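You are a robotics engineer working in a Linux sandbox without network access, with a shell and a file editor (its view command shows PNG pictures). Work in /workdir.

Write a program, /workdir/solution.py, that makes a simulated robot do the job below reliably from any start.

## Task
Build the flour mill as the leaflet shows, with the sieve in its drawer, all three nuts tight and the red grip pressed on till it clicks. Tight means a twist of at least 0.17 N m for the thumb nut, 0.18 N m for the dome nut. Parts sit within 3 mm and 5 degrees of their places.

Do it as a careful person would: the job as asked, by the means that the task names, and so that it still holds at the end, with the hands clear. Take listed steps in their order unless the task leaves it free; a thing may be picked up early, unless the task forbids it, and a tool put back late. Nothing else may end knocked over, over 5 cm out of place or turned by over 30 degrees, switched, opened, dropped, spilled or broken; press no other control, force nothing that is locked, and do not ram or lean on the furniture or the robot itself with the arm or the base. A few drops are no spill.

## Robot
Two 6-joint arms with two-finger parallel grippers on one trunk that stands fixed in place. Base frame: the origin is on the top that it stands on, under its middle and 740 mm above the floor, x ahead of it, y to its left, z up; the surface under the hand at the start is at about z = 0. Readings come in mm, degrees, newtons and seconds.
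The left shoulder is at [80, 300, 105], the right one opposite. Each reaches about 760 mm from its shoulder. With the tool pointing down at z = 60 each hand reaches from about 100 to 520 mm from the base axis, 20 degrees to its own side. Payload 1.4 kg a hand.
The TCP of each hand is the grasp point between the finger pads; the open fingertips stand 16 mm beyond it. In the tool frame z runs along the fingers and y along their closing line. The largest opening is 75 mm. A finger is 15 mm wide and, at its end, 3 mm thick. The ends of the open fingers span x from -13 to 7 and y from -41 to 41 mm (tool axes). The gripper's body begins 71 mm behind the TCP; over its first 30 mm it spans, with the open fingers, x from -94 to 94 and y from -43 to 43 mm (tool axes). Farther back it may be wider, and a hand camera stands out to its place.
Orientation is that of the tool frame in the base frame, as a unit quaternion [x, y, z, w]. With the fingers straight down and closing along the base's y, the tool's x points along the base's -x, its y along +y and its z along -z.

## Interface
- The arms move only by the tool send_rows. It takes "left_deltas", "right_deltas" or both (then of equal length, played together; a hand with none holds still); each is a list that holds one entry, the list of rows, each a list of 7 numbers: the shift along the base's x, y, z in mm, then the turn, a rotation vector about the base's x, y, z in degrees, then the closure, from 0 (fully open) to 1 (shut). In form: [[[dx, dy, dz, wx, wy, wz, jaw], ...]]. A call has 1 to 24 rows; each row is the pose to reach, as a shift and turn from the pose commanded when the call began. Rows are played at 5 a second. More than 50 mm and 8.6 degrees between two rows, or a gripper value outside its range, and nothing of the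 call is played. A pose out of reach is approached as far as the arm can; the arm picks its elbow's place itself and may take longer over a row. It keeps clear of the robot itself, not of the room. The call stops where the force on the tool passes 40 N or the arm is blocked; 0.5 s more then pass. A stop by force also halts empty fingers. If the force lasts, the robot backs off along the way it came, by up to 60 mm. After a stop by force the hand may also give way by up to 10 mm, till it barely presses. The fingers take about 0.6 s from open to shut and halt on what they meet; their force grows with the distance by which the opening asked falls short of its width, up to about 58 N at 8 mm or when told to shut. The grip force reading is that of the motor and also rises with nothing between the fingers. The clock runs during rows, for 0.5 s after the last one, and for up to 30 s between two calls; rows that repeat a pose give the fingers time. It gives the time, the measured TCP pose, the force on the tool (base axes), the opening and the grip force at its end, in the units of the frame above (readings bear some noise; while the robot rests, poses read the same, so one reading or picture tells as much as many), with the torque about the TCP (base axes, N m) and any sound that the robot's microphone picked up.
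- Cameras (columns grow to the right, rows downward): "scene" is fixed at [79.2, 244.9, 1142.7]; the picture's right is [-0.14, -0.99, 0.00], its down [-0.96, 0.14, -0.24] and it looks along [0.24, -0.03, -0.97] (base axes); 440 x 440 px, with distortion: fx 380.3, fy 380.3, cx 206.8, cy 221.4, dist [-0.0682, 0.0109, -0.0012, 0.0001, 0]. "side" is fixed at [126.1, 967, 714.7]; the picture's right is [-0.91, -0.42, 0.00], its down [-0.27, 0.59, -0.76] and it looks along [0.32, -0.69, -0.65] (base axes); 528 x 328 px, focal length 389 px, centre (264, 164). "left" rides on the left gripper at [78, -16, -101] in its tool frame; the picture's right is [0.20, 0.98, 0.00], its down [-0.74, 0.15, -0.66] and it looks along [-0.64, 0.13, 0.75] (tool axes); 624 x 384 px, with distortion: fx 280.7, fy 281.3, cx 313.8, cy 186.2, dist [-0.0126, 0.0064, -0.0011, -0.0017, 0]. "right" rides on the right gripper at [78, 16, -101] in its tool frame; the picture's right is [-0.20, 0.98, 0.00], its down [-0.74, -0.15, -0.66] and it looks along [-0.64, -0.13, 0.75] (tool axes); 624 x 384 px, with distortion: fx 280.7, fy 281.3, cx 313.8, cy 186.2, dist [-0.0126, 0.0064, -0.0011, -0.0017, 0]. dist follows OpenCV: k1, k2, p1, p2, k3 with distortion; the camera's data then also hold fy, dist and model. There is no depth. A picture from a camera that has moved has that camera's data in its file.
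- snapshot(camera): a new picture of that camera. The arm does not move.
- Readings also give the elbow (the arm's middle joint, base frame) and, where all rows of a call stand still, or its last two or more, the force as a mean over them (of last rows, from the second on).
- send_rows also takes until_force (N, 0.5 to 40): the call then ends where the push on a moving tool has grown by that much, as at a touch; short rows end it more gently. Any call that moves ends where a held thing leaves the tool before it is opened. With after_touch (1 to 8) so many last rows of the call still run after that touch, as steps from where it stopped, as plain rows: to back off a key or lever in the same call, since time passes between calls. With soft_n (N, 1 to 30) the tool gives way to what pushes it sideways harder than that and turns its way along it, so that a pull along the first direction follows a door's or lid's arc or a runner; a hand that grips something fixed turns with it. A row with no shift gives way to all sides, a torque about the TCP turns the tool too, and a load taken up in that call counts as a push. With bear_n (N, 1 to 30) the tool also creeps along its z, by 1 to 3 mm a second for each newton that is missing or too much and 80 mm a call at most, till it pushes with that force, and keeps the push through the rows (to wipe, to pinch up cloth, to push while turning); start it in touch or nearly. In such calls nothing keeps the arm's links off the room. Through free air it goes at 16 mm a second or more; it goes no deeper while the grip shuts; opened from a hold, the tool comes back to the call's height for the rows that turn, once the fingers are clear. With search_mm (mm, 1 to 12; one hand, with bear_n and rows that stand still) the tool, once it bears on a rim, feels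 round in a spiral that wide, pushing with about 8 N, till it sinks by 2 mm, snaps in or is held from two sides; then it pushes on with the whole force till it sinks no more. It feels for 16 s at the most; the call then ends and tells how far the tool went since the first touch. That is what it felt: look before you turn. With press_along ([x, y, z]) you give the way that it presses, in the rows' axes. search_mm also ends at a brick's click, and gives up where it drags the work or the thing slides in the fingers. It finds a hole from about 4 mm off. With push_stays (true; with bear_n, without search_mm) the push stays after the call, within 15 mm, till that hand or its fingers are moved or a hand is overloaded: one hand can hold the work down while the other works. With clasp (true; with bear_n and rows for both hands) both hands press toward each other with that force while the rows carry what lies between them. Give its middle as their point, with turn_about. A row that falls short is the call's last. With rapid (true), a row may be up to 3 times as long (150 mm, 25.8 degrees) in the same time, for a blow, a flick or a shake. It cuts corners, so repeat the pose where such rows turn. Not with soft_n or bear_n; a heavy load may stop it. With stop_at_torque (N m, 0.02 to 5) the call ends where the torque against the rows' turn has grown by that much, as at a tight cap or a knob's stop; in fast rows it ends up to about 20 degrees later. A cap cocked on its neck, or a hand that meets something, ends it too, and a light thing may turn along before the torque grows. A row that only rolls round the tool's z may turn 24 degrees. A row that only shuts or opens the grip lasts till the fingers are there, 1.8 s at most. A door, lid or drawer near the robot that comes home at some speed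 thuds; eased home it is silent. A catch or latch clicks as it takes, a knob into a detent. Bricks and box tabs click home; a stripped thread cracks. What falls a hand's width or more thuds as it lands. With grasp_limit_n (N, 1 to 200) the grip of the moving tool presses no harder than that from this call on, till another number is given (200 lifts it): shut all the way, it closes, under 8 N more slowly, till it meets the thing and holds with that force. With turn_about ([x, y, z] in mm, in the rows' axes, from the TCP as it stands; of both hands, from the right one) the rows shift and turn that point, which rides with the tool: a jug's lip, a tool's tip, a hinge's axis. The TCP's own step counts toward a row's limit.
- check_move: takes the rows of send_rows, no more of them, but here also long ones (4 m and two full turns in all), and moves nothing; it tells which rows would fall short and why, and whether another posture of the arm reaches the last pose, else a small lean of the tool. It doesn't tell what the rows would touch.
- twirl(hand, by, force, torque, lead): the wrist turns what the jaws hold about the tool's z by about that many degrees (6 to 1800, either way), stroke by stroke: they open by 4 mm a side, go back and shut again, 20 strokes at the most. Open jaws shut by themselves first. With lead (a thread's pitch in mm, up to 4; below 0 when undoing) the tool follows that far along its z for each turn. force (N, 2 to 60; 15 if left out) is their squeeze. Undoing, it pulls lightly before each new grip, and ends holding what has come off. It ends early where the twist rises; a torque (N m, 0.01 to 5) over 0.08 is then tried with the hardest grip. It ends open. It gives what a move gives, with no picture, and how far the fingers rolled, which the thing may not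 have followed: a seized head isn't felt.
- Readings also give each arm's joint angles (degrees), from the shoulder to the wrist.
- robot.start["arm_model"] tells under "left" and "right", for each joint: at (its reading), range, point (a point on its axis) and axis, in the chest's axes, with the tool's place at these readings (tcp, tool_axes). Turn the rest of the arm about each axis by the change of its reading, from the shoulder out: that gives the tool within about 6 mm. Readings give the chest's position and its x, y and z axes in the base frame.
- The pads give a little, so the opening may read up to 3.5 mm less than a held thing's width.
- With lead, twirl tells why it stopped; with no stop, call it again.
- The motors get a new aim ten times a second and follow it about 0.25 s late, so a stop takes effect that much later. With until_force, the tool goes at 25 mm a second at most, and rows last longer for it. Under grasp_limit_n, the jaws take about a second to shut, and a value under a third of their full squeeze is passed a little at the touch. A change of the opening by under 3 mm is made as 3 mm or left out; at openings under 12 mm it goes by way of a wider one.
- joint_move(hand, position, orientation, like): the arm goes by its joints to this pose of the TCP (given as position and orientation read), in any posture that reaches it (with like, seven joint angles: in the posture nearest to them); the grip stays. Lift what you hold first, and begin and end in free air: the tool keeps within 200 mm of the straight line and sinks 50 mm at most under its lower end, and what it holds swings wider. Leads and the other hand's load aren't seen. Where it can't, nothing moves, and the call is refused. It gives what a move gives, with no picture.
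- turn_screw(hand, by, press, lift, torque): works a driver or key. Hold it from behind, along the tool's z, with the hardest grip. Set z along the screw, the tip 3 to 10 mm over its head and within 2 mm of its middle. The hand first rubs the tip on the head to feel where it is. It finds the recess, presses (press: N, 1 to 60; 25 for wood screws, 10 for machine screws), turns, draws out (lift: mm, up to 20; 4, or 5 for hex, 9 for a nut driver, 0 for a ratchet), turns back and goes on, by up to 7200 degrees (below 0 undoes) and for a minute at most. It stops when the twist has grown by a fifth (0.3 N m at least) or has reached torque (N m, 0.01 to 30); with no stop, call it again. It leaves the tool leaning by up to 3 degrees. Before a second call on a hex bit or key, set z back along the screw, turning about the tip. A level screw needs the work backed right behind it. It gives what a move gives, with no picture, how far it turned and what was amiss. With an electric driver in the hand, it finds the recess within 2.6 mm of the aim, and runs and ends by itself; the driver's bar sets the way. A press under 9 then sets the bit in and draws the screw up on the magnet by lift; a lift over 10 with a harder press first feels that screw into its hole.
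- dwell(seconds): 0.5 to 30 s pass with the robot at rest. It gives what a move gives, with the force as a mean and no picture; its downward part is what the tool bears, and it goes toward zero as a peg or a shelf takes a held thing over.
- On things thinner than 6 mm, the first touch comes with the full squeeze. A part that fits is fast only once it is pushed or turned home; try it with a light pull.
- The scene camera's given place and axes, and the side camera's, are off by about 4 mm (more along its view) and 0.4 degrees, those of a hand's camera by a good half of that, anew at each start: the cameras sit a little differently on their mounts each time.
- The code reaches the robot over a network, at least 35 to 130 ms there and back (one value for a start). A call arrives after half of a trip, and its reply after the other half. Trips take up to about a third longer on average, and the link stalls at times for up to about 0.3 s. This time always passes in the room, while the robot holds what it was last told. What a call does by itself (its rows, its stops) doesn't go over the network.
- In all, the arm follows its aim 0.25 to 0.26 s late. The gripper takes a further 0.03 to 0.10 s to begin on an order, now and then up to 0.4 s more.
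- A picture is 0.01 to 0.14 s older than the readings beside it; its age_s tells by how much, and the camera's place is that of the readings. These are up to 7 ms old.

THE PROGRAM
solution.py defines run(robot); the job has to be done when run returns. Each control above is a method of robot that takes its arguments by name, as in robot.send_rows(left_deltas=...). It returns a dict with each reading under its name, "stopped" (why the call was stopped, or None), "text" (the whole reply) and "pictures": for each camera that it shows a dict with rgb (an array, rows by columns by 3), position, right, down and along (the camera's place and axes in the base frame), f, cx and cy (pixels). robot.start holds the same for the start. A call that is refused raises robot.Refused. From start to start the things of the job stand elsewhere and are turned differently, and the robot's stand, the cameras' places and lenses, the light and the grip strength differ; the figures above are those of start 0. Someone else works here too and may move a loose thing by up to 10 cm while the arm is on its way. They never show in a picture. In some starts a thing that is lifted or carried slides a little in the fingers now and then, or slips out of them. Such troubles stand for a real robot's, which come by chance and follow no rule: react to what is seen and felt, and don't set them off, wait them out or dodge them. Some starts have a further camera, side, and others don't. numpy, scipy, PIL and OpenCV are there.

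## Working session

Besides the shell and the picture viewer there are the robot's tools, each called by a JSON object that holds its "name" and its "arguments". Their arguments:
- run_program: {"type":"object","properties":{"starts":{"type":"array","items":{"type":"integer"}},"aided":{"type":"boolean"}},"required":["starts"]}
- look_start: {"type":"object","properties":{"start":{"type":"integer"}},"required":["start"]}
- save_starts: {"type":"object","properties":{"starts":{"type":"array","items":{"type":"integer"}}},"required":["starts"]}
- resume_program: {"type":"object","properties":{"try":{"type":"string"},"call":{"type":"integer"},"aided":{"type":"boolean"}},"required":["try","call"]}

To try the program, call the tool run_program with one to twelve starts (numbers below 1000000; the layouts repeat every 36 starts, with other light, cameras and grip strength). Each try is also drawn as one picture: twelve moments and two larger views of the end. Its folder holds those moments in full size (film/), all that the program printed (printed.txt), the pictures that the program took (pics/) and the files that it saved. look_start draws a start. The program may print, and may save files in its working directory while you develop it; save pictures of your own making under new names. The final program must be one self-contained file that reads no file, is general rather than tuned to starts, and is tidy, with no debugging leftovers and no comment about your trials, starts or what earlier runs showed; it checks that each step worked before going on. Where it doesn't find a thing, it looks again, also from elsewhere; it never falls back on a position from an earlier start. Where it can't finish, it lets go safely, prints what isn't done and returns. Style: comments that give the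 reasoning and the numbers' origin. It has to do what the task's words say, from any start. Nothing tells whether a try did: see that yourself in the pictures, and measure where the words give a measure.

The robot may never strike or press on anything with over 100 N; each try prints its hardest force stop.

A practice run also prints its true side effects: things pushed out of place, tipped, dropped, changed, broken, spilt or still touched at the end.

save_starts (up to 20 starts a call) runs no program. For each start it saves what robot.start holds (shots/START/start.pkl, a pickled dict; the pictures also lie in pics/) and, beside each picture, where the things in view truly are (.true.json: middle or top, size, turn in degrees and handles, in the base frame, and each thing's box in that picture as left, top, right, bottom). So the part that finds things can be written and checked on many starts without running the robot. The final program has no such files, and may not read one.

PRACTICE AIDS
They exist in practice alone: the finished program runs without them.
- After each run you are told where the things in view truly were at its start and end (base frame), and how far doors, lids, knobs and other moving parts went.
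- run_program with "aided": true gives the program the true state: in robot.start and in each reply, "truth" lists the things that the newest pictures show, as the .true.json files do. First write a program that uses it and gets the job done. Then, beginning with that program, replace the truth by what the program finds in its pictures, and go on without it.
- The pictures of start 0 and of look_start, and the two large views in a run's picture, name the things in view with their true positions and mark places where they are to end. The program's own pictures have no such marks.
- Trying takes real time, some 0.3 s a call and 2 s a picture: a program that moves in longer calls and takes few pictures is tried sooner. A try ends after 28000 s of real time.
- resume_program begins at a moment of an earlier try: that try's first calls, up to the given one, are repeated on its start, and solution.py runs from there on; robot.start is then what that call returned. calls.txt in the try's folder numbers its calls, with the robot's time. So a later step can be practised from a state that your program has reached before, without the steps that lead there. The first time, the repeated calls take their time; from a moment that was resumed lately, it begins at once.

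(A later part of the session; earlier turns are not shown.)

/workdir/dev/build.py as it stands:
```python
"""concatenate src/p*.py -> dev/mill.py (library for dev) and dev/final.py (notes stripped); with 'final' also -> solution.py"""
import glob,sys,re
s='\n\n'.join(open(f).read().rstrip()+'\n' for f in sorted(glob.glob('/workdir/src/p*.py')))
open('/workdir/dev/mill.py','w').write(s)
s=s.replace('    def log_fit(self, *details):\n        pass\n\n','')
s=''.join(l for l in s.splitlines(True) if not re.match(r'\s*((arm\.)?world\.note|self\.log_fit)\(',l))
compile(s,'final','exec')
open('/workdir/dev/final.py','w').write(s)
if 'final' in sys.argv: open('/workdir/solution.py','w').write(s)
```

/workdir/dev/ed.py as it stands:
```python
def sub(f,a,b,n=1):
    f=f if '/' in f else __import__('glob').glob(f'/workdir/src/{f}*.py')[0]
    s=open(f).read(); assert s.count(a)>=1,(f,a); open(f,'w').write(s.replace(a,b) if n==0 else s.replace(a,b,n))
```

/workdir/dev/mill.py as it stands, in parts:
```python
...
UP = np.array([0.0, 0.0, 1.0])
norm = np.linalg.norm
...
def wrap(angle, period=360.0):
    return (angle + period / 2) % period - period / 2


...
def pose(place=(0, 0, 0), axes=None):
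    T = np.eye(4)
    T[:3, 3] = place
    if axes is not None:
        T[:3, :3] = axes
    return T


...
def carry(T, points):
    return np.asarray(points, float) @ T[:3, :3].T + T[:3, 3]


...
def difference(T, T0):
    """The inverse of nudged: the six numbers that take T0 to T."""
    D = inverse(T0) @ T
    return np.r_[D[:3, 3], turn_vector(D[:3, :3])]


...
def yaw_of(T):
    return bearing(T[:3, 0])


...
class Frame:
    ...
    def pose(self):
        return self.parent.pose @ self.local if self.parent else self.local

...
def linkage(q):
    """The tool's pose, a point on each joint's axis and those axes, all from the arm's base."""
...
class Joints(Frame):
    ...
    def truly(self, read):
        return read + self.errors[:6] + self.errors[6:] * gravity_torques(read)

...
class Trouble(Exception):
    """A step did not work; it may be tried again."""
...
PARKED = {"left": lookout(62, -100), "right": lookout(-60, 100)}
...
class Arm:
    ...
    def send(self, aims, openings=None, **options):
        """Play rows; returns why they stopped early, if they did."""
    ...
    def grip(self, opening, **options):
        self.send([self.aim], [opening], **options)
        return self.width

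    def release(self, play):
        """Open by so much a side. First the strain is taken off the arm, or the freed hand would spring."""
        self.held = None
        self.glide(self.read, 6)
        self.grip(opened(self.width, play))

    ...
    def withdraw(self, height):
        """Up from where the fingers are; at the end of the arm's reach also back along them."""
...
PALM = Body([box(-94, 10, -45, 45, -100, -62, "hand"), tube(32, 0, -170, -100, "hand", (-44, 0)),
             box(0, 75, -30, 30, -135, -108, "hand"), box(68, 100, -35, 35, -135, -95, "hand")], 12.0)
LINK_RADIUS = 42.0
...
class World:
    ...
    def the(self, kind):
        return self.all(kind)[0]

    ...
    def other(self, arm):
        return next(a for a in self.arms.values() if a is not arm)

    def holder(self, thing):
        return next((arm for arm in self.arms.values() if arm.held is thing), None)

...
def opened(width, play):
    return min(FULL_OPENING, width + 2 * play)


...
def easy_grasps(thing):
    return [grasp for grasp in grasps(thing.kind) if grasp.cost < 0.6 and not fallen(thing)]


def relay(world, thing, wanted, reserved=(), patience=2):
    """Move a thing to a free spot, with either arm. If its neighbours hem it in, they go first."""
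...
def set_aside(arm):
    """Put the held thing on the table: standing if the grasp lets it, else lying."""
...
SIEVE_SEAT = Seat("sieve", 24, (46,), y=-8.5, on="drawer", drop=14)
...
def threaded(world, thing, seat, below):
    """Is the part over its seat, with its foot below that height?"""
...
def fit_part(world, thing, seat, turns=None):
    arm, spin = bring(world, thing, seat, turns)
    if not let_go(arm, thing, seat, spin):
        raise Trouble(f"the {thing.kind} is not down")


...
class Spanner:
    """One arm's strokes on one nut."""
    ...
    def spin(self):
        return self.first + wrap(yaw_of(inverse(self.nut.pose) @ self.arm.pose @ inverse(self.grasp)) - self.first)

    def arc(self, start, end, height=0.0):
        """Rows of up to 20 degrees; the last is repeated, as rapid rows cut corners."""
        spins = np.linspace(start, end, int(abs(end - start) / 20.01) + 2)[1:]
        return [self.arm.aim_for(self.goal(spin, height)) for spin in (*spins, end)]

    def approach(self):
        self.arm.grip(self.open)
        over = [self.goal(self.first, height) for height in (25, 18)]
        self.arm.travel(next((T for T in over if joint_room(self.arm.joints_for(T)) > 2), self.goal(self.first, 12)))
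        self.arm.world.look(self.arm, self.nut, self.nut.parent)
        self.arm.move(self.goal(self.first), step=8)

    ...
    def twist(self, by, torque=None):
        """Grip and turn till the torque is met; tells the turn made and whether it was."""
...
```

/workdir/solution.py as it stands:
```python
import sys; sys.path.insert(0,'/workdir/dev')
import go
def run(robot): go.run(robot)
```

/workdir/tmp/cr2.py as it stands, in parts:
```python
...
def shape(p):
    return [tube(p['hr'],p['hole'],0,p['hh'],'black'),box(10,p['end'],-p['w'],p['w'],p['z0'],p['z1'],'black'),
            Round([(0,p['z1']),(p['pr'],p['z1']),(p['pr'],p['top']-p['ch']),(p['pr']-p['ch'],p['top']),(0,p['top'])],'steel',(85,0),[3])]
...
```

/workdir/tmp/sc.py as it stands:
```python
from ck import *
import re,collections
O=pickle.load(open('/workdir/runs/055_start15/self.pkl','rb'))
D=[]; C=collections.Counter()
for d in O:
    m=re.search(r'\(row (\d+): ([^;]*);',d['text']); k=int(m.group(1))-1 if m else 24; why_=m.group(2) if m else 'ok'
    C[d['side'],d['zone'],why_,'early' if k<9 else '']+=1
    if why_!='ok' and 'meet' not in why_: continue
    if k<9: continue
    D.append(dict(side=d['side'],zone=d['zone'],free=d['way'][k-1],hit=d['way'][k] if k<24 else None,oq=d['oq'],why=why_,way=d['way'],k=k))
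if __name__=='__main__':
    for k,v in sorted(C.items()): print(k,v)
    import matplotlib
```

```bash
cd /workdir && export PYTHONPATH=$PYTHONPATH:/workdir/tmp:/workdir/dev:/workdir/src OMP_NUM_THREADS=1
cat > tmp/sc6.py <<'E'
from sc import *
import time
from scipy.optimize import least_squares
M0=np.diag([1,-1,1,1.])
def frames(side,q,oq):
    M=np.eye(4) if side=='left' else M0; o='right' if side=='left' else 'left'
    def F(s,q):
        T,P,A=linkage(q); b=pose(ARM_BASE[s])
        return M@b@T@M, carry(M@b,np.linspace(P[1],P[2],7)), carry(M@b,[P[4]])[0]
    a,b=F(side,q),F(o,oq)
    return a[0],np.vstack([a[1],b[1]]),a[2]
B=[d for d in D if d['hit'] is not None]
S=[frames(d['side'],(d['free']+d['hit'])/2,d['oq']) for d in B]+[frames(d['side'],d['free'],d['oq']) for d in D if d['hit'] is None]
T=np.array([s[0] for s in S]); U=np.array([s[1] for s in S]); nb=len(B); zone=np.array([d['zone'] for d in B])
x0=np.array([-72,46,-61,18, -5,48,-60,14, -45,-80,40, -44,-165,42, -4,34,2,10, -6,42,-36,12, 88,-18,-111,
   48,43, 10,79,42,32, 0,70,58, 29,56, 38.])
def model(x):
    H=[(x[0],s*x[1],x[2],x[3]) for s in(1,-1)]+[(x[4],s*x[5],x[6],x[7]) for s in(1,-1)]+[(x[8],0,x[9],x[10]),(x[11],0,x[12],x[13])]\
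      +[(x[14],s*x[15],x[16],x[17]) for s in(1,-1)]+[(x[18],s*x[19],x[20],x[21]) for s in(1,-1)]+[(x[22],x[23],x[24],9)]
    F=[(60+x[27],b+s*x[28],x[29],x[30]) for b in(300,-300) for s in(1,-1)]+[(60+x[31],b,x[32],x[33]) for b in(300,-300)]+[(0,0,x[34],x[35])]+[(0,0,z,x[36]) for z in(70,100,130)]
    return np.array(H),np.array(F),np.array(([x[25]]+[x[26]]*6)*2)
def G(x):
    H,F,r=model(x); ph=np.einsum('nij,kj->nki',T[:,:3,:3],H[:,:3])+T[:,None,:3,3]
    pb=np.concatenate([np.broadcast_to(F[:,:3],(len(T),len(F),3)),U],1)
    d=np.sqrt(np.maximum((ph**2).sum(-1)[:,:,None]+(pb**2).sum(-1)[:,None]-2*ph@pb.transpose(0,2,1),1e-6))
    return d-H[:,3,None]-np.r_[F[:,3],r]
def res(x):
    g=G(x).min((1,2)); g[nb:]=np.minimum(g[nb:],0); return np.r_[np.where(g>0,1.3*g,g),0.1*(x-x0)]
t=time.time(); r=least_squares(res,x0,loss='soft_l1',f_scale=3,max_nfev=25,diff_step=None); x=r.x.round()
g=G(x); m=g.min((1,2)); print(round(time.time()-t),'sd',m[:nb].std().round(2),np.percentile(m[:nb],[0,1,5,25,50,75,95,99,100]))
H,F,rr=model(x); w=g.reshape(len(g),-1).argmin(1)[:nb]
for i,h in enumerate(H): print(h,(w//g.shape[2]==i).sum())
for i,h in enumerate(F): print(h,(w%g.shape[2]==i).sum())
print(rr,[(w%g.shape[2]==len(F)+i).sum() for i in range(14)])
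for z in range(3): print(z,np.percentile(m[:nb][zone==z],[1,5,50,95,99]))
print('free',np.percentile(m[nb:],[0,5,50]))
for i in np.argsort(-m[:nb])[:10]: print(m[i].round(1),zone[i],B[i]['why'][-12:],T[i][:3,3],T[i][:3,2],w[i]//g.shape[2],w[i]%g.shape[2])
E
timeout 100 python tmp/sc6.py; grep -E "meet" runs/054_start76/log.txt | head -5;  grep -E "meet" runs/054_start20/log.txt | head -5
```

```text
8 sd 4.24 [-18.5 -12.3  -7.2  -2.9  -0.6   1.6   5.1  10.7  36.5]
[-67.  42. -64.  19.] 89
[-67. -42. -64.  19.] 133
[ -4.  52. -63.   6.] 70
[ -4. -52. -63.   6.] 100
[-85.   0. -46.  -6.] 8
[-29.   0. 123. -12.] 4
[-6. 35.  1.  5.] 81
[ -6. -35.   1.   5.] 127
[ -3.  41. -34.   7.] 69
[ -3. -41. -34.   7.] 105
[  83.  -19. -113.    9.] 201
[ 63. 371.  38.  50.] 129
[ 63. 229.  38.  50.] 93
[  63. -229.   38.   50.] 102
[  63. -371.   38.   50.] 0
[ 74. 300.  94.  53.] 12
[  74. -300.   94.   53.] 55
[ 0.  0. 37. 60.] 119
[ 0.  0. 70. 30.] 0
[  0.   0. 100.  30.] 9
[  0.   0. 130.  30.] 19
[54. 51. 51. 51. 51. 51. 51. 54. 51. 51. 51. 51. 51. 51.] [np.int64(334), np.int64(58), np.int64(21), np.int64(0), np.int64(0), np.int64(0), np.int64(0), np.int64(0), np.int64(9), np.int64(19), np.int64(8), np.int64(0), np.int64(0), np.int64(0)]
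0 [-11.9  -6.7  -0.6   3.9   5.7]
1 [-12.9  -7.3  -0.6   7.8  15.5]
2 [-12.7  -8.1  -0.8   7.6  13.3]
free [-13.6  -4.7   8.4]
36.5 2 he other arm [ 174.7 -201.3  123.8] [ 0.7 -0.3 -0.7] 3 19
34.5 1 robot's body [169.5 119.3  84.6] [ 0.6  0.1 -0.8] 1 1
15.9 1 robot's body [ 81.6 172.1 101.3] [ 0.3  0.3 -0.9] 7 1
15.0 2 he other arm [ 232.8 -214.    44.4] [ 0.5 -0.  -0.9] 0 2
15.0 1 robot's body [  6.4 121.1  96.8] [-0.1 -0.1 -1. ] 0 9
13.2 2 he other arm [  55.2 -157.9   86.6] [-0.1 -0.2 -1. ] 6 2
12.9 2 he other arm [ 165.9 -239.3  105.8] [ 0.5 -0.4 -0.8] 3 18
12.6 2 he other arm [ 139.4 -197.8   75.7] [ 0.7 -0.2 -0.7] 3 5
11.9 1 robot's body [ 78.4 -52.2 113.7] [-0.1 -0.  -1. ] 1 9
10.9 2 he other arm [ 122.3 -191.3  129. ] [ 0.3 -0.4 -0.9] 1 20
38 t=104.6 r0.4 l 2 d [-1.1  1.5 -6.9 -0.  -0.   0. ] j1.00  got [0. 0. 0.] [0. 0. 0.] z 87.8 w 1.9 55.9 F [1.6 0.5 0.3] M [-0.07, 0.06, 0.0] ["left hand out of reach, approached as far as the arm can: row 1 (row 1: the arm would meet the robot's body; short by 7.0 mm and 0.0 degrees)"] 
39 t=105.5 r0.3 l 2 d [-1.2  1.1 -6.9 -0.   0.   0. ] j1.00  got [-0.1  0.   0. ] [0. 0. 0.] z 87.8 w 1.9 56.2 F [-0.2  0.4 -1.2] M [-0.02, 0.03, 0.0] ["left hand out of reach, approached as far as the arm can: row 1 (row 1: the arm would meet the robot's body; short by 7.0 mm and 0.0 degrees)"] 
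40 t=106.4 r0.4 l 3 d [ -1.2   1.  -12.    0.7   0.1  -0. ] j1.00  got [0. 0. 0.] [ 0.2  0.  -0. ] z 87.8 w 1.9 55.9 F [ 0.4  0.6 -0.4] M [-0.03, 0.03, 0.0] ["left hand out of reach, approached as far as the arm can: row 1 (row 1: the arm would meet the robot's body; short by 6.0 mm and 0.0 degrees)"] 
41 t=107.2 r0.3 l 3 d [ -1.2   1.  -12.    0.6   0.1  -0. ] j1.00  got [0. 0. 0.] [0. 0. 0.] z 87.8 w 1.9 56.0 F [0.3 1.  1. ] M [-0.03, 0.06, -0.03] ["left hand out of reach, approached as far as the arm can: row 1 (row 1: the arm would meet the robot's body; short by 6.0 mm and 0.0 degrees)"] 
42 t=108.1 r0.3 l 3 d [ -1.2   1.  -12.    0.6   0.1  -0. ] j1.00  got [0. 0. 0.] [0. 0. 0.] z 87.8 w 1.9 56.0 F [ 0.6  1.1 -0.1] M [-0.07, 0.04, -0.02] ["left hand out of reach, approached as far as the arm can: row 1 (row 1: the arm would meet the robot's body; short by 6.0 mm and 0.0 degrees)"] 
179 t=299.8 r0.9 l 16 d [-108.   -92.3 -137.9   -6.3  -11.7  -40.4] j0.00  got [-106.4  -91.5 -117.4] [ -6.2 -11.7 -39.9] z 116.6 w 74.9 0.1 F [ 0.7 -0.3  1.4] M [-0.01, 0.03, 0.01] ["left hand out of reach, approached as far as the arm can: row 13 (row 13: the arm would meet the robot's body; short by 6.0 mm and 0.0 degrees)"] 
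449 t=714.2 r0.4 r 5 d [ -0.1   1.3 -38.   -0.   -0.1  -0. ] j0.47 {'until_force': 14} got [ -0.1   0.7 -15.2] [ 0.2 -0.2  0. ] z 70.9 w 40.0 0.0 F [0.1 2.5 0. ] M [0.01, 0.02, 0.01] ["right hand out of reach, approached as far as the arm can: row 3 (row 3: the arm would meet the robot's body; short by 12.0 mm and 0.0 degrees)"] 
826 t=1328.9 r1.0 r 4 d [ -1.2 -16.   35.9   0.1   0.2   0.6] j0.75  got [-0.9 -5.4 12. ] [-0.3  0.3  0.1] z 238.1 w 18.7 0.0 F [-5.4 -6.2 -2.5] M [0.0, 0.0, -0.03] ['right hand out of reach, approached as far as the arm can: row 2 (row 2: the arm would meet the other arm; short by 9.0 mm and 0.0 degrees)'] 
```

```bash
cd /workdir && cat src/p60_world.py src/p90_site.py; cat dev/ck.py
```

```text
# ----------------------------------------------------------------------------
# The world as the program knows it, and how pictures improve that.
# ----------------------------------------------------------------------------

KIT = ["leaflet", "leaflet", "case", "drawer", "sieve", "rack", "shaft", "pillar", "pillar", "cone", "ring",
       "hopper", "bridge", "thumb nut", "thumb nut", "bush", "spacer", "crank", "dome nut", "grip"]
TALL = ("shaft", "pillar")
# How far parts that have been put in may be off their seats, in mm and degrees: the drawer may stand
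# out, the bridge may jam askew, a pillar can't lean on its rod, and the crank turns freely.
PLAY = {"sieve": (1.5, 1.5, 2, 2, 2, 1), "drawer": (0.5, 5, 0.3, 0.3, 0.3, 0.5), "bridge": (0.5, 0.5, 5, 3, 4, 0.5),
        "pillar": (0.3, 0.3, 5, 0.3, 0.3, 0), "crank": (0.8, 0.8, 3, 3, 3, 7)}

# The robot's own fixed parts, as the scene camera shows them: the mast, and the arms' feet and plates.
STAND = [tube(56, 0, 0, 70, "robot"), tube(36, 0, 70, 700, "robot"),
         *(tube(42, 0, 0, 105, "robot", (60, y)) for y in (-300, 300)),
         *(box(24, 98, y - 103, y + 103, 0, 8, "robot") for y in (-300, 300))]
WALL = box(695, 750, -800, 800, 0, 600, "room")
# Behind the left arm a counter, with things on it, begins where the table ends.
COUNTER = box(-300, 15, 0, 500, 0, 450, "room")


def pose_spread(shifts, turns, about):
    """Nudges of one sigma each, as columns, with the turns taken about a point."""
    return adjoint(pose(about)) @ np.diag([*shifts, *turns])


def rests(kind):
    """The angles at which a thing can rest on the table; the shaft is too slim to stand."""
    return [0] * (kind != "shaft") + list(dict.fromkeys(fall.lean for fall in FALLS if fall.kind == kind))


def rest_of(kind, T):
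    return min([0, *rests(kind)], key=lambda lean: abs(lean - lean_of(T)))


@functools.lru_cache(maxsize=None)
def resting(kind, lean):
    """The pose of a thing on the table that is tipped about its y axis, with its middle over the origin."""
    body, T = body_of(kind), pose(axes=ry(lean))
    return shifted(T, -np.r_[carry(T, body.middle)[:2], carry(T, body.points)[:, 2].min()])


def laid(kind, T):
    """The pose in which a thing that is nearly at T rests on the table."""
    (x, y, _), lean = carry(T, body_of(kind).middle), rest_of(kind, T)
    return upright(x, y, 0, bearing(T[:3, 2]) if lean else yaw_of(T)) @ resting(kind, lean)


def lying(kind, shift, turn, lean=0):
    """The spread, as nudges of one sigma each, of a thing that rests on the table."""
    if lean in (0, 180):
        return np.diag([shift, shift, 0.05, 0.05, 0.05, 0 if kind in ROUND else turn])
    T = resting(kind, lean)
    tip = 0.3 if kind in TALL else 3
    return adjoint(inverse(T)) @ pose_spread((shift, shift, 0.4), (0, tip, turn), carry(T, body_of(kind).middle))


def lay(thing, T, shift, turn):
    thing.put(None, laid(thing.kind, T), lying(thing.kind, shift, turn, rest_of(thing.kind, T)))


def in_rack(thing, rack, y):
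    thing.put(rack, pose((0, y, RACK_FLOOR)), [0.8, 0.8, 0.5, 1, 1, 0])


def fallen(thing):
    """The angle at which a thing lies on the table, 0 if it stands or is not on the table."""
    return 0 if thing.parent else rest_of(thing.kind, thing.pose)


class World:
    def __init__(self, robot):
        self.robot, self.belief = robot, Belief()
        self.random = np.random.default_rng(0)
        self.things = [Thing(self.belief, kind) for kind in KIT]
        racked = [self.the("shaft"), *self.all("pillar")]
        for thing, (_, y) in zip(racked, RACKED):
            in_rack(thing, self.the("rack"), y)
        self.table_end = pose((0, 415, 0))  # to the left, the table reaches past the arm's plate at least
        self.obstacles = [(Body([solid], 14.0), np.eye(4)) for solid in (*STAND[:2], *STAND[4:], WALL)]
        self.obstacles.append((Body([COUNTER], 14.0), self.table_end))
        self.arms = {side: Arm(self, side) for side in ARM_BASE}
        self.builder, self.helper = self.arms["left"], self.arms["right"]
        self.overhead = Frame(self.belief, None, Picture(robot.start["pictures"]["scene"]).reported,
                              [4, 4, 8, 0.5, 0.5, 0.5])
        self.tones, self.seen, self.heard = {}, {}, ""
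        self.attempt = 0  # how often the present step has failed
        self.shunned = []  # poses of the tool at which taking a thing has failed
        self.clutter, self.field = [], None  # strange things, and the part of the table that the kit lay on

    @property
    def leeway(self):
        """By so many mm a plan may cut the usual gaps, once a step has failed with them."""
        return min(self.attempt, 3)

    def all(self, kind):
        return [thing for thing in self.things if thing.kind == kind]

    def the(self, kind):
        return self.all(kind)[0]

    def loose(self):
        """The parts that lie on the table."""
        return [t for t in self.things if t.known and not t.parent and t.kind not in ("case", "rack", "leaflet")]

    def other(self, arm):
        return next(a for a in self.arms.values() if a is not arm)

    def holder(self, thing):
        return next((arm for arm in self.arms.values() if arm.held is thing), None)

    def call(self, name, **arguments):
        try:
            reply = getattr(self.robot, name)(**arguments)
        except self.robot.Refused as refusal:
            raise Trouble(f"{name} was refused: {refusal}") from None
        self.heard += str(reply.get("heard") or "")
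        for side, arm in self.arms.items():
            if side + "_position" in reply:
                arm.note(read_pose(reply, side))
                arm.width = float(reply[side + "_gripper_width"])
        return reply

    def hiders(self, but=None):
        """All that may stand between a camera and a thing."""
        bodies = [(t.solids, t.pose) for t in self.things if t.known and t is not but]
        return bodies + [(hand_solids(round(arm.width, 1)), arm.pose) for arm in self.arms.values()]

    def balance(self, picture, camera, eye):
        """Cameras differ in brightness and colour cast, so colours are judged against the table's."""
        pixels = np.stack(np.meshgrid(*(np.arange(4, n, 12) for n in picture.size)), -1).reshape(-1, 2)
        rays = picture.rays(pixels) @ eye[:3, :3].T
        x, y, _ = (eye[:3, 3] - rays * (eye[2, 3] / np.minimum(rays[:, 2:], -1e-6))).T
        bare = (x > 0) & (x < 500) & (np.abs(y) < 500)
        bare[bare] = cast(self.hiders(), eye[:3, 3], rays[bare])[1] < 0
        if bare.sum() > 60 or camera not in self.tones and bare.any():
            self.tones[camera] = np.median(picture.tone[pixels[bare, 1], pixels[bare, 0]], axis=0)
        picture.table = self.tones.get(camera, np.median(picture.tone, axis=(0, 1)))

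    def snapshot(self, arm=None):
        """A picture from an arm's camera, or else from the scene camera."""
        camera = arm.side if arm else "scene"
        picture = Picture(self.call("snapshot", camera=camera)["pictures"][camera])
        if arm:
            arm.note(picture.reported @ inverse(arm.mount))  # given to more digits than the reading
        self.balance(picture, camera, (arm.eye if arm else self.overhead).pose)
        return picture

    def set_mount(self, arm, picture):
        """The fingers are at a known place in the tool's frame: they show how the camera sits."""
        link = self.belief.link(arm.tool, arm.eye)
        found = fit(picture, arm.eye.pose, hand_solids(round(arm.width, 1)), arm.pose, [],
                    link @ self.belief.cov @ link.T, self.random)
        if found and found.edge > 0.4:
            self.belief.learn(link, found.weight, found.pull)

    def doubts(self, thing):
        """What may have happened to a thing unseen, as (nudge, covariance): a slide between the fingers,
        a push on the table, or a part not being quite down."""
        if self.holder(thing):
            slide = adjoint(inverse(thing.local)) @ pose_spread((3, 0.3, 3), (0.5, 5, 0.5), (0, 0, FINGER_TIP - 4))
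            along = np.diag(np.square([0, 0, 10 if thing.kind in TALL else 2, 0, 0, 0]))
            return [(np.zeros(6), slide @ slide.T + along)]
        if not thing.parent:
            spread = lying(thing.kind, 6, 12 if fallen(thing) else 5, fallen(thing))
            return [(np.zeros(6), spread @ spread.T)]
        nudges = [np.zeros(6)]
        if thing.kind == "sieve":  # it may hang on the drawer's rim by any side, with the other on a ledge or the floor
            nudges += [np.r_[0, 0, 11, 13.5 * heading(angle)] for angle in (0, 90, 180, 270)]
            nudges += [np.array([-7, 0, 0, 0, 31, 0]) * side + (0, 0, 1.5, 0, 0, 0) for side in (-1, 1)]
        return [(nudge, np.diag(np.square(PLAY.get(thing.kind, (0.5, 0.5, 4, 2, 2, 0))))) for nudge in nudges]

    def measure(self, picture, eye, thing, wary=False):
        """Fit one thing to a picture and learn from it. True if it was seen, False if it is not
        where it should be, None if too little of it is in view. When wary, wider searches are made too."""
        link, hiders = self.belief.link(thing, eye), self.hiders(thing)
        cov = link @ self.belief.cov @ link.T

        def attempt(nudge, doubt):
            return fit(picture, eye.pose, thing.solids, nudged(thing.pose, nudge), hiders, cov + doubt, self.random)

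        found, mishap = attempt(np.zeros(6), 0), None
        if found is None or found.count < 20:
            return None
        for doubt in self.doubts(thing) if wary or thing.kind == "crank" else ():
            wide = attempt(*doubt)
            if wide and wide.good and wide.count > 0.5 * found.count and wide.score > found.score + 0.06:
                found, mishap = wide, doubt
        if mishap:
            thing.correct(mishap[0])
            self.belief.cov[thing.rows, thing.rows] += mishap[1]
        self.log_fit(picture, eye, thing, found, bool(mishap))
        if found.good:
            self.belief.learn(self.belief.link(thing, eye), found.weight, found.pull)
        undecided = found.count < 40 and thing.kind not in ROUND or found.edge > 0.55 and found.surprise < 36
        return True if found.good else None if undecided else False

    def log_fit(self, *details):
        pass

    def look(self, arm, *wanted, extra=2):
        """Take a picture with a hand's camera and measure the wanted things, after the `extra` others
        that show largest, which steady the estimate. Tells whether all the wanted ones were seen."""
        picture = self.snapshot(arm)
        eye = inverse(arm.eye.pose)
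        sizes = {}
        for thing in self.things:
            body = body_of(thing.kind)
            middle = carry(eye @ thing.pose, body.middle)
            near = 0 < middle[2] < 420 and picture.inside(picture.project(middle))
            if thing in wanted or near and thing.known and thing.kind != "leaflet":
                sizes[thing] = body.reach / norm(middle) * (1.0 if thing.solids[0].colour in TONES else 0.2)
        order = sorted(sizes, key=sizes.get, reverse=True)
        spare = [thing for thing in order if thing not in wanted][extra:]
        self.seen = {thing: self.measure(picture, arm.eye, thing, thing in wanted[:1])
                     for thing in order if thing not in spare}
        return all(self.seen[thing] for thing in wanted)
# ----------------------------------------------------------------------------
# The building site. The case is slid to where the arms reach all of the work,
# and loose parts are taken out of its way and out of the drawer's lane.
# ----------------------------------------------------------------------------

LANE = Body([box(-64, 64, -235, -75, 0, 60, "lane")], 12.0)
MILL = Body(SHAPES["case"][:2] + [box(-68, 68, -44, 44, DECK, ROD_TOP, "mill"), box(-62, 62, -90, 62, 0, 62, "mill"),
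                                  tube(14, 0, ROD_TOP, 212, "mill")], 10.0)
# The case's turn against the building arm's line of sight. The bridge can be put on only with the rods
# within 55 degrees of that line, and the hand with the ring passes a rod only beyond 30 degrees.
FACINGS = {218: 0, 322: 0, 142: 1.5, 38: 2.5}


def on_the_way(T, goal, shift, turn):
    """The case's pose with these shares of the shift and of the turn to the goal done."""
    return upright(*(T + shift * (goal - T))[:2, 3], 0, yaw_of(T) + turn * wrap(yaw_of(goal) - yaw_of(T)))


def sweep(T, goal):
    """Poses that cover the case's way; its turn lags, as the fingers slip."""
    steps = int(max(norm((goal - T)[:2, 3]) / 25, abs(wrap(yaw_of(goal) - yaw_of(T))) / 12)) + 1
    return [on_the_way(T, goal, min(1.0, k / steps * lead), k / steps)
            for k in range(1, steps + 1) for lead in (1.0, 1.6)]


def site_cost(world, T):
    """What the arms' reach says of building the mill at T."""
    far, across = (norm((T - arm.origin)[:2, 3]) for arm in (world.builder, world.helper))
    facing = yaw_of(T) - world.builder.radial(T[:3, 3])
    off, cost = min((abs(wrap(facing - best)), cost) for best, cost in FACINGS.items())
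    if not (290 < far < 450 and across < 770 and T[0, 3] > 270 and 30 < abs(wrap(facing, 180)) < 57):
        return math.inf
    return cost + max(0, off - 8) ** 2 / 25 + (max(0, 315 - far, far - 415, (across - 680) / 2) / 15) ** 2


def plan_site(world):
    """The best pose for the case, and the loose things that are in the way there."""
    case, drawer = world.the("case"), world.the("drawer")
    start = case.pose
    loose = world.loose()
    fixed = [(body_of(t.kind), t.pose) for t in world.all("leaflet") + world.all("rack") if t.known]
    bodies = [(body_of(t.kind), t.pose) for t in loose] + fixed + world.obstacles + world.clutter
    outlines = [np.unique(p[p[:, 2] < 80, :2].round(), axis=0) for p in (carry(T, b.points) for b, T in bodies)]
    owner = np.repeat(np.minimum(np.arange(len(bodies)), len(loose)), [len(points) for points in outlines])
    points = np.vstack(outlines)
    near = norm(points - start[:2, 3], axis=1) < 440
    points, owner = points[near], owner[near]

    def gaps(T, middle, half):
        """Of each outline point from a rectangle in the frame T."""
        return (np.abs((points - T[:2, 3]) @ T[:2, :2] - middle) - half).max(1)

    least = np.minimum(8, gaps(start, 0, 75) - 2)
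    goals = [(0, start)]
    for dx, dy in itertools.product(range(-160, 161, 16), repeat=2):
        x, y = start[:2, 3] + (dx, dy)
        radial = world.builder.radial(np.array([x, y, 0]))
        for yaw in [yaw_of(start)] + [radial + facing + off for facing in FACINGS for off in (0, 7, -7)]:
            goals.append((4 + math.hypot(dx, dy) / 40 + abs(wrap(yaw - yaw_of(start))) / 40, upright(x, y, 0, yaw)))
    blockers = {}

    def extra(n):
        T = goals[n][1]
        in_lane = owner[gaps(T, (0, -152), (62, 77)) < (8 if n else 4)]
        if len(loose) in in_lane:
            return math.inf
        swept = [owner[gaps(on, 0, 75) < least] for on in sweep(start, T)] if n else []
        blocking = set(np.concatenate([in_lane[in_lane != loose.index(drawer)], *swept]))
        if len(loose) in blocking:
            return math.inf
        blockers[n] = [loose[k] for k in sorted(blocking)]
        return sum(3 + body_of(thing.kind).reach / 30 for thing in blockers[n])

    def lane_cost(n):
        space = Space(world.builder, [case, drawer, *blockers[n]], [(body_of("case"), goals[n][1])], alone=True)
        return cheapest([(g.cost, g) for g in grasps("drawer")], lambda g: plan_lane(space, goals[n][1], g))[0]

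    choices = [(cost + site_cost(world, T), n) for n, (cost, T) in enumerate(goals)]
    choices = sorted((cost + extra(n), n) for cost, n in choices if cost < math.inf)
    cost, n = cheapest(choices[:60], lane_cost)
    if n is None:
        raise Trouble("no place to build the mill")
    world.note("site", round(cost, 1), start[:2, 3], round(yaw_of(start)), "to", goals[n][1][:2, 3], round(yaw_of(goals[n][1])), [t.kind for t in blockers[n]])
    return goals[n][1] if n else None, blockers[n]


def drag_case(arm, goal, sense):
    """The case weighs more than a hand may lift, so the hand only takes half of the weight, which
    halves the friction. It is turned in that sense till the fingers have slipped too far round, or
    toward their edges: if they slid off under this strain, the hand would spring away."""
    world, case, level = arm.world, arm.held, arm.aim[2, 3]
    first = carry(case.local, UP * BEARING_TOP)
    arm.glide(lifted(arm.aim, 26), 10)  # the arm gives about 0.45 N for each mm
    for _ in range(10):
        miss, turn = (goal - case.pose)[:3, 3] * (1, 1, 0), wrap(yaw_of(goal) - yaw_of(case.pose))
        slip = sense * wrap(yaw_of(inverse(case.pose) @ arm.pose), 180)
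        creep = norm(carry(case.local, UP * BEARING_TOP) - first)
        world.note("case", miss, round(creep, 1), round(turn), round(slip))
        n, centre = int(max(norm(miss) / 8, abs(turn) / 3)) + 1, carry(arm.read, case.local[:3, 3])
        aims = [shifted(turned(arm.aim, UP * turn * k / n, centre), miss * k / n) for k in range(1, min(n, 11) + 1)]
        aims = list(itertools.takewhile(lambda T: joint_room(solve_joints(inverse(arm.origin) @ T)) > 2, aims))
        if norm(miss) < 8 and abs(turn) < 3 or slip > 30 or creep > 5 or not aims:
            break
        arm.send(aims + aims[-1:])
        case.loosen(pose_spread((3, 3, 1.5), (2, 2, 2 + min(abs(turn), 33) / 4), UP * BEARING_TOP))
        if not world.look(arm, case):
            break
    arm.glide(pose((*arm.read[:2, 3], level), arm.read[:3, :3]), 10)


def shift_case(world, goal):
    """Slide the case toward the goal pose, as far as one grasp allows."""
    case = world.the("case")
    sense = np.sign(wrap(yaw_of(goal) - yaw_of(case.pose)))

    def reach(space, grasp):
        """The share of the way that the hand can go; it has to turn a third more than the case."""
        for share in np.linspace(0, 1.3, 14):
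            T = on_the_way(case.pose, goal, min(share, 1), share) @ grasp.pose
            cost, qs = joint_cost(space.arm, [T, lifted(T, 30)])
            if cost == math.inf or space.gap(qs[0], FULL_OPENING) < 4:
                return share - 0.1
        return 1.3

    def way(arm):
        space = Space(arm, [case], alone=True)
        shares = [(reach(space, g), g) for g in grasps("case")]
        # The slip should bring the rod toward the middle between the fingers.
        choices = [(14 - 10 * share + sense * wrap(yaw_of(g.pose), 180) / 24, g) for share, g in shares if share > 0]
        cost, _, choice = best_pick(space, "case", case.pose, choices)
        return cost + 2 * (arm is not world.builder), arm, choice and choice[1]

    _, arm, grasp = min(map(way, world.arms.values()), key=lambda choice: choice[0])
    if grasp is None:
        raise Trouble("neither hand gets at the case")
    world.other(arm).park()
    reach_for(arm, case, grasp, 0, (25, 10))
    shut_on(arm, case, grasp)
    with contextlib.suppress(Lost):  # if the fingers slip off, the case just stays where it has got to
        drag_case(arm, goal, sense)
    lay(case, case.pose, 6 if arm.held else 18, 8)
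    case.known = True
    arm.release(FULL_OPENING)
    seen = world.look(arm, case)
    arm.withdraw(60)
    if not world.look(arm, case) and not seen:
        raise Lost(case)


def hemmed_in(world, site):
    """The parts that can be taken up now, but not once the mill stands there."""
    case = world.the("case")

    def takeable(thing, mill):
        for any_lean, arm in itertools.product((False, True), world.arms.values()):
            space = Space(arm, [case, *world.loose()], [mill], alone=True)
            if any(plan_pick(space, thing.kind, thing.pose, grasp)[0] < 6
                   for grasp in sorted(grasps(thing.kind, any_lean), key=lambda g: g.cost)):
                return True
        return False

    return [thing for thing in world.loose() if thing.kind != "drawer" and norm(thing.place - site[:3, 3]) < 260
            and not fallen(thing) and not takeable(thing, (MILL, site))
            and takeable(thing, (body_of("case"), case.pose))]


def make_site(world):
    case, moved = world.the("case"), set()
    for _ in range(24):
        goal, blockers = plan_site(world)
        site = case.pose if goal is None else goal
        blockers = blockers or [thing for thing in hemmed_in(world, site) if thing not in moved]
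        if blockers:
            thing, way = blockers[0], [] if goal is None else [(body_of("case"), T) for T in sweep(case.pose, goal)]
            wanted = easy_grasps(thing)
            if thing.kind == "drawer":
                space = Space(world.builder, [case, *blockers], alone=True)
                wanted = [grasp for grasp in grasps("drawer") if plan_lane(space, site, grasp) < 4]
            relay(world, thing, wanted, way + [(LANE, site)] * (thing.kind != "drawer"))
            moved.add(thing)
        elif goal is not None:
            shift_case(world, goal)
        else:
            return
    raise Trouble("the case does not get to its place")
"""load a checkpoint's world"""
import sys,pickle; sys.path.insert(0,'/workdir/dev')
import mill; from mill import *
np.set_printoptions(precision=1,suppress=True,linewidth=170)
World.note=lambda s,*a:print('   ',*a)
def load(run,n):
    _,(w,i)=pickle.load(open(f'/workdir/runs/{run}/ck_{n:02d}.pkl','rb'))
    for t in w.things: t.solids=SHAPES[t.kind]
    return w
def why(space,q,opening,load=()):
    """which body is nearest"""
    out=[]; bodies=space.bodies; names=[]
    w=space.arm.world
    for b,T in bodies:
        names.append(next((t.kind for t in w.things if t.known and body_of(t.kind) is b),b.solids[0].colour))
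    q=space.arm.joints.truly(q); T=space.base@linkage(q)[0]; links=link_points(space.base,q)
    for nm,body,at in [('palm',PALM,T),('fingers',fingers_body(round(opening)),T)]:
        out+=[(round(body.gap(at,b,B,30)-4*(body is PALM),1),nm,n) for (b,B),n in zip(bodies,names)]
        out.append((round(carry(at,body.points)[:,2].min(),1),nm,'table'))
    own=np.vstack([space.base[:3,3]-np.outer((0,35,70),UP),links[:9]]); hand=carry(T,PALM.points[::3])
    out+=[(round((cdist(hand,own)-OWN_ROOM).min(),1),'palm','own'),(round(cdist(hand,space.links).min()-LINK_RADIUS-10,1),'palm','otherarm'),(round(cdist(links,space.links).min()-2*LINK_RADIUS-10,1),'links','otherarm')]
    out+=[(round(b.distance(carry(inverse(B),links),30+LINK_RADIUS)-LINK_RADIUS,1),'links',n) for (b,B),n in zip(bodies,names)]
    return [(float(a),b,c) for a,b,c in sorted(out)[:3]]
```

```bash
cd /workdir && export PYTHONPATH=$PYTHONPATH:/workdir/tmp:/workdir/dev:/workdir/src OMP_NUM_THREADS=1
cp -r src old/src_1945
cat > tmp/e1.py <<'E'
from ed import sub
sub('p55','''# The robot refuses poses with the rails within 60 mm of the axis of an upper arm or foot, or the camera within 36.
OWN_ROOM = np.where(PALM.points[::3, :1] > 12, 36.0, 60.0)
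''','''# The robot stops short of poses at which it would meet itself. These balls (x, y, z, radius) give the
# limits that check_move reports to about 4 mm: the left hand's rails, fingers, motor and camera; the
# mast and the arms' feet; and the radius of balls along the upper arms.
HAND_BALLS = np.array([(x, y * side, z, radius) for side in (-1, 1) for x, y, z, radius in
                       ((-67, 42, -64, 19), (-4, 52, -63, 6), (-6, 35, 1, 5), (-3, 41, -34, 7))]
                      + [(-44, 0, -90, 30), (-44, 0, -150, 30), (83, -19, -113, 9)], float)
STAND_BALLS = np.array([(0, 0, 37, 60), *((0, 0, z, 36) for z in range(80, 260, 35)), (74, -300, 94, 53), (74, 300, 94, 53),
                        *((63, y, 38, 50) for y in (-371, -229, 229, 371))], float)
UPPER_ARM = 53.0
''')
sub('p55','''        q = other.joints.truly(PARKED[other.side] if alone else other.joints.read if other_at is None else other_at)
''','''        read = PARKED[other.side] if alone else other.joints.read if other_at is None else other_at
        q = other.joints.truly(read)
''')
sub('p55','''        self.feet = np.vstack([a.base.pose[:3, 3] - np.outer((0, 35, 70), UP) for a in (arm, other)])
''','''        self.robot = np.vstack([STAND_BALLS, upper_arm(other.origin, linkage(read)[1])])
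''')
sub('p55','''class Space:
''','''def upper_arm(base, joints):
    return np.c_[carry(base, np.linspace(joints[1], joints[2], 7)), np.full(7, UPPER_ARM)]


class Space:
''')
sub('p55','''    def gap(self, q, opening, load=(), enough=15.0, tips=True, berth=0.0):''','''    def own_gap(self, q):
        """The gap to where the robot would stop for its own sake. It judges that by its readings."""
        tool, joints, _ = linkage(q)
        T, balls = self.arm.origin @ tool, np.vstack([self.robot, upper_arm(self.arm.origin, joints)])
        hand = carry(T, HAND_BALLS[:, :3] * (1, 1 if self.arm.side == "left" else -1, 1))
        gap = (cdist(hand, balls[:, :3]) - HAND_BALLS[:, 3:] - balls[:, 3]).min() - 2
        return min([gap] + [norm(difference(T, barred)) - 12 for barred in self.arm.barred])

    def gap(self, q, opening, load=(), enough=15.0, tips=True, berth=0.0):''')
sub('p55','''        q = self.arm.joints.truly(q)
        T = self.base @ linkage(q)[0]
        links''','''        enough, q = min(enough, self.own_gap(q)), self.arm.joints.truly(q)
        T = self.base @ linkage(q)[0]
        links''')
sub('p55','''        own, hand = np.vstack([self.feet, links[:9]]), carry(T, PALM.points[::3])
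        enough = min(enough, (cdist(hand, own) - OWN_ROOM).min(), cdist(hand, self.links).min() - LINK_RADIUS - 10,
''','''        enough = min(enough, cdist(carry(T, PALM.points[::3]), self.links).min() - LINK_RADIUS - 10,
''')
sub('p50','''        self.held, self.clasp = None, 0.0  # the thing in the fingers and their width on it
''','''        self.held, self.clasp = None, 0.0  # the thing in the fingers and their width on it
        self.barred = []  # poses at which the robot has stopped so as not to meet itself
''')
sub('p50','''                self.aim = self.read  # a stop sets the robot's command to where the tool is
''','''                self.aim = self.read  # a stop sets the robot's command to where the tool is
            if "would meet" in reply["text"] and self.world.other(self).parked():
                self.barred.append(self.read)
''')
sub('p50','''    def park(self):
        if norm(self.joints.read - PARKED[self.side]) > 8:
''','''    def parked(self):
        return norm(self.joints.read - PARKED[self.side]) < 8

    def park(self):
        if not self.parked():
''')
sub('p70','''    world = arm.world
    arm.grip(opened(grasp.width, 8))
''','''    world = arm.world
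    if arm.held:  # left over from a step that went wrong
        set_aside(arm)
    arm.grip(opened(grasp.width, 8))
''')
sub('p80','''        raise Trouble(f"the {thing.kind} is not down")
''','''        raise Trouble(f"the {thing.kind} is not down")


def fit_sieve(world):
    """If this keeps failing, the fault may lie in where the drawer stands, so that is moved."""
    sieve, drawer = world.the("sieve"), world.the("drawer")
    if world.attempt in (4, 7) and not threaded(world, sieve, SIEVE_SEAT, SIEVE_SEAT.gates[0] + 8):
        if world.holder(sieve):
            set_aside(world.holder(sieve))
        relay(world, drawer, easy_grasps(drawer))
    if world.holder(drawer):
        set_aside(world.holder(drawer))
    fit_part(world, sieve, SIEVE_SEAT)
''')
sub('p95','''part(fit_part, thing=world.the("sieve"), seat=SIEVE_SEAT)''','fit_sieve')
sub('p95','''def recover(world, trouble):
    """Get the empty hands clear, and find again what was lost."""
    for arm in world.arms.values():
        if not arm.held and norm(arm.joints.read - PARKED[arm.side]) > 8:
            with contextlib.suppress(Trouble):
                arm.release(6)
                arm.withdraw(45)
''','''def clear_hands(world):
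    """Hands that carry nothing let go of what they may be turning or steadying, and draw back."""
    for arm in world.arms.values():
        if not arm.held and not arm.parked():
            with contextlib.suppress(Trouble):
                arm.release(6)
                arm.withdraw(45)


def recover(world, trouble):
    """Get the hands clear, and find again what was lost."""
    clear_hands(world)
''')
sub('p95','''for name, _ in todo)}.")
''','''for name, _ in todo)}.")
        clear_hands(world)
''')
sub('p85','''        """Grip and turn till the torque is met; tells the turn made and whether it was."""
        arm, start = self.arm, self.spin()
''','''        """Grip and turn clockwise till the torque is met; tells the turn made and whether it was."""
        arm = self.arm
        if by < 0:
            arm.send(self.arc(self.first, self.first + by), rapid=True)
        start = self.spin()
''')
sub('p87','''    spanner = Spanner(arm, world.the("dome nut"))
    spanner.approach()
''','''    world.helper.park()
    spanner = Spanner(arm, world.the("dome nut"))
    stroke = spanner.first - spanner.last
    spanner.approach()
''')
sub('p87','''        off = wrap(yaw_of(crank.local) - 160) + 160  # only a small overshoot is turned back''','''        off = wrap(yaw_of(crank.local) - 140) + 140  # for the most part clockwise, which can't undo the nut''')
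sub('p87','''spanner.twist(min(off, spanner.first - spanner.last))''','''spanner.twist(min(max(off, 5 - stroke), stroke))''')
E
python tmp/e1.py; grep -n "PARKED\[" src/*.py; python dev/build.py; python dev/lint.py; cat dev/fake.py; for d in runs/04[4-9]* runs/05*; do [ -f $d/log.txt ] && echo -n "$(basename $d):$(grep -oE '^(BUILT|GAVE|CRASH)' $d/log.txt | head -1) "; done
```

```text
src/p50_arm.py:158:        return norm(self.joints.read - PARKED[self.side]) < 8
src/p50_arm.py:162:            self.go(PARKED[self.side])
src/p55_clear.py:79:        read = PARKED[other.side] if alone else other.joints.read if other_at is None else other_at
long 1122 124 STAND_BALLS = np.array([(0, 0, 37, 60), *((0, 0, z, 36) for z in range(80, 260, 35)), (74, -300, 94, 53), (74, 300, 94, 53),
unused local edges eye
undefined set()
3203 lines
"""offline kinematic dry run: a perfect robot, nothing is seen"""
import sys,pickle,time,traceback,glob
sys.path.insert(0,'/workdir/dev')
import mill; from mill import *
np.set_printoptions(precision=1,suppress=True,linewidth=170)
START=pickle.load(open(sorted(glob.glob('/workdir/runs/041_start0/survey.pkl'))[0],'rb'))['start']
def frames():
    f=sys._getframe(); out={}
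    while f: out.setdefault(f.f_code.co_name,f.f_locals); f=f.f_back
    return out
class Fake:
    class Refused(Exception): pass
    def __init__(s):
        s.start=START; s.T={h:read_pose(START,h) for h in('left','right')}; s.wd={'left':75.,'right':75.}; s.jaw={'left':0,'right':0}; s.t=0; s.n=0; s.hits={}; s.pics=0
    def send_rows(s,**k):
        h=[x for x in k if x.endswith('_deltas')][0]; rows=np.array(k[h][0]); h=h[:-7]; T0=s.w.arms[h].aim; F=frames(); stopped=None; heard=None; s.n+=1
        assert 1<=len(rows)<=24
        prev=np.zeros(7); m=3 if k.get('rapid') else 1
        for r in rows:
            a=norm(turn_vector(turn_matrix(r[3:6])@turn_matrix(prev[3:6]).T))
            if norm(r[:3]-prev[:3])>50*m or a>8.6*m: raise s.Refused(f'row too long {norm(r[:3]-prev[:3]):.0f} {a:.1f} in '+' '.join(list(F)[2:7]))
            prev=r
        if 'stop_at_torque' in k and 'screw_down' in F and F['screw_down']['nut'].local[2,3]-F['screw_down']['seat'].z<0.1: stopped='torque'; rows=rows[:1]*[0,0,0,0,0,0,1]
        arm=s.w.arms[h]
        sp=Space(arm) if CHECK else None
        for r in rows:
            s.T[h]=pose(T0[:3,3]+r[:3],turn_matrix(r[3:6])@T0[:3,:3]); q=solve_joints(inverse(arm.origin)@s.T[h])
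            if joint_room(q)<0: print('   OUT OF REACH',list(F)[2:7],q)
            if arm.held and q is not None: s.T[h]=arm.command(2*q-arm.laden(q))
            if CHECK and 'go' in F:
                g=sp.gap(q,arm.width,arm.load(),5)
                if g<1: s.hits[' '.join(list(F)[4:8])]=round(g,1)
        j=rows[-1,6]
        if j<1: s.wd[h]=75*(1-j)
        elif s.jaw[h]<1:
            s.wd[h]=F['shut_on']['grasp'].width-1 if 'shut_on' in F else 23.5 if 'twist' in F else 7.2 if 'tighten_dome_nut' in F else 0
        s.jaw[h]=j
        if 'fit_grip' in F and 'force' in F['fit_grip']: heard='snap'
        s.t+=0.2*len(rows)+0.6
        r=dict(stopped=stopped,heard=heard)
        for h in s.T: r.update({h+'_position':s.T[h][:3,3],h+'_orientation':Rotation.from_matrix(s.T[h][:3,:3]).as_quat(),h+'_gripper_width':s.wd[h],h+'_wrist_force':[0,0,0],h+'_ft_torque':[0,0,0]})
        return r
def look(w,arm,*wanted,extra=2):
    w.robot.pics+=1; w.seen={}
    for t in wanted:   # is it in view at all?
        s=Sight(w.cam[arm.side],arm.eye.pose,t.solids,t.pose,w.hiders(t)) if CHECK else None
        w.seen[t]=True
        if s and len(s.points)<20:
            w.robot.hits['unseen %s in %s'%(t.kind,[n for n in list(frames())[2:] if n not in('look',)][0])]=len(s.points)
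    F=frames()
    if 'let_go' in F and F['let_go']['seat'].kind=='crank': pass
    if 'tighten_dome_nut' in F: pass
    return True
World.look=look
mill.search=lambda w,*a,**k:None
def world_for(n):
    R=Fake(); w=World(R); R.w=w; w.cam={h:Picture(START['pictures'][h]) for h in('left','right')}
    for a in w.arms.values():
        R.T[a.side]=a.command(PARKED[a.side]); a.note(R.T[a.side]); a.aim=a.read
    try: d=pickle.load(open(f'/workdir/tmp/cal/found_{n}.pkl','rb')); things,clutter=d['things'],d['clutter']
    except FileNotFoundError:
        things,clutter=pickle.load(open('/workdir/tmp/lay36.pkl','rb'))[n]
        things=list(things)+[('leaflet',upright(528,y)) for y in(-210,215)]
    seen={}
    for k,T in things:
        if k in TALL or k not in SHAPES: continue
        th=w.all(k)[seen.get(k,0)]; seen[k]=seen.get(k,0)+1; th.put(None,T,lying(k,1,1)); show(w,th,True)
    if not w.the('rack').known:
        s=[T[:3,3] for k,T in things if k=='shaft'][0]; ps=sorted((T[:3,3] for k,T in things if k=='pillar'),key=lambda p:norm(p-s))
        r=w.the('rack'); r.put(None,upright(ps[0][0],ps[0][1],0,bearing(s-ps[1])-90),lying('rack',1,1)); show(w,r,True)
    w.clutter=[(Body([tube(r,0,0,46,'clutter')],10.0),T) for r,T in clutter]
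    kit=[carry(t.pose,body_of(t.kind).points)[:,:2] for t in w.things if t.kind!='leaflet' and t.known]; w.field=ConvexHull(np.vstack(kit)).equations; w.table_end[1,3]=max(415,np.vstack(kit)[:,1].max()+20)
    for t in w.things:
        if not t.known and t.kind!='leaflet':
            sp=free_spots(w,t,(),0); t.put(None,sp[len(sp)//2][1],lying(t.kind,1,1)); t.known=True
    return w
CHECK='-c' in sys.argv
if __name__=='__main__':
    V='-v' in sys.argv
    for n in [int(a) for a in sys.argv[1:] if a[0]!='-']:
        notes=[]
        World.note=(lambda s,*a:print('   ',*a)) if V else (lambda s,*a:notes.append(a))
        w=world_for(n); t0=time.process_time(); slow=[]; res='OK'
        for name,step in list(steps(w))[1:]:
            t1=time.process_time()
            if V: print(name)
            th=getattr(step,'keywords',{}).get('thing') or (w.the('grip') if name=='the grip' else None)
            if '-f' in sys.argv and th and rests(th.kind)!=[0]:
                rg=np.random.default_rng(n*100+len(notes)); ls=[l for l in rests(th.kind) if l]; l=ls[rg.integers(len(ls))]
                sp=Space(w.builder,[th],alone=True)
                for _ in range(500):
                    T=upright(rg.uniform(150,480),rg.uniform(-200,450),0,rg.uniform(0,360))@resting(th.kind,l)
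                    if sp.gap_of(body_of(th.kind),T,20)>3: break
                lay(th,T,1,1); k0=len(notes)
                try: insist(w,step); r='ok'
                except Trouble as e: r='FAIL '+str(e)
                print('  ',name,l,T[:2,3],round(bearing(T[:3,1])-90),r,f'cpu {time.process_time()-t1:.0f}',[f'{a[2][0]}{a[-1]}' if a[0]=='spot' else str(a[1]) for a in notes[k0:] if a[0] in('spot','TROUBLE')],[a[3:5] for a in notes[k0:] if a[0]=='way'][-1:],flush=True)
                if r!='ok':
                    for a in w.arms.values(): a.held=None
                    seat=getattr(step,'keywords',{}).get('seat')
                    if seat: th.put(w.the(seat.on),seated(seat,0,seat.thread),np.ones(6))
                continue
            try: insist(w,step)
            except Trouble as e:
                res=f'FAIL {name}: {e} in '+' '.join(f.name for f in traceback.extract_tb(e.__traceback__)[1:]); break
            if time.process_time()-t1>8: slow.append(f'{name} {time.process_time()-t1:.0f}')
        print(n,res,f'cpu {time.process_time()-t0:.0f} sim {w.robot.t:.0f} calls {w.robot.n} pics {w.robot.pics}','relays',[a[1]+'/'+a[2][0] for a in notes if a[0]=='spot'],'sites',[f'{a[1]}:{a[2]}{a[3]}>{a[5]}{a[6]}' for a in notes if a[0]=='site'][:1],sum(a[0]=='site' for a in notes),'hard',[(a[1],float(a[2]),a[3][0]) for a in notes if a[0]=='way' and (a[2]>9 or a[3]=='right')],slow,w.robot.hits or '',flush=True)
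044_start0:GAVE 044_start37:GAVE 044_start38:CRASH 044_start4:CRASH 044_start42:GAVE 044_start7:CRASH 046_start1: 046_start10: 046_start11: 046_start2: 046_start3: 046_start5: 046_start6: 046_start8: 047_start1:GAVE 047_start2:BUILT 047_start3:GAVE 047_start5:GAVE 047_start6:BUILT 047_start8:GAVE 048_start12: 048_start13: 048_start14: 048_start15: 048_start16: 048_start17:GAVE 049_start19:BUILT 049_start20:GAVE 049_start21:BUILT 049_start22:BUILT 049_start23:BUILT 049_start24:BUILT 050_start25:GAVE 050_start26:GAVE 050_start27:BUILT 050_start28:BUILT 050_start29:BUILT 050_start30:BUILT 050_start31:BUILT 051_start15:GAVE 051_start20:BUILT 051_start25:BUILT 051_start26:BUILT 051_start3:GAVE 051_start32:BUILT 051_start33:BUILT 051_start34:BUILT 051_start35:BUILT 054_start15:GAVE 054_start20:BUILT 054_start3:BUILT 054_start35:BUILT 054_start72:BUILT 054_start76:GAVE 054_start79:GAVE 054_start81:BUILT 054_start90:BUILT 
```

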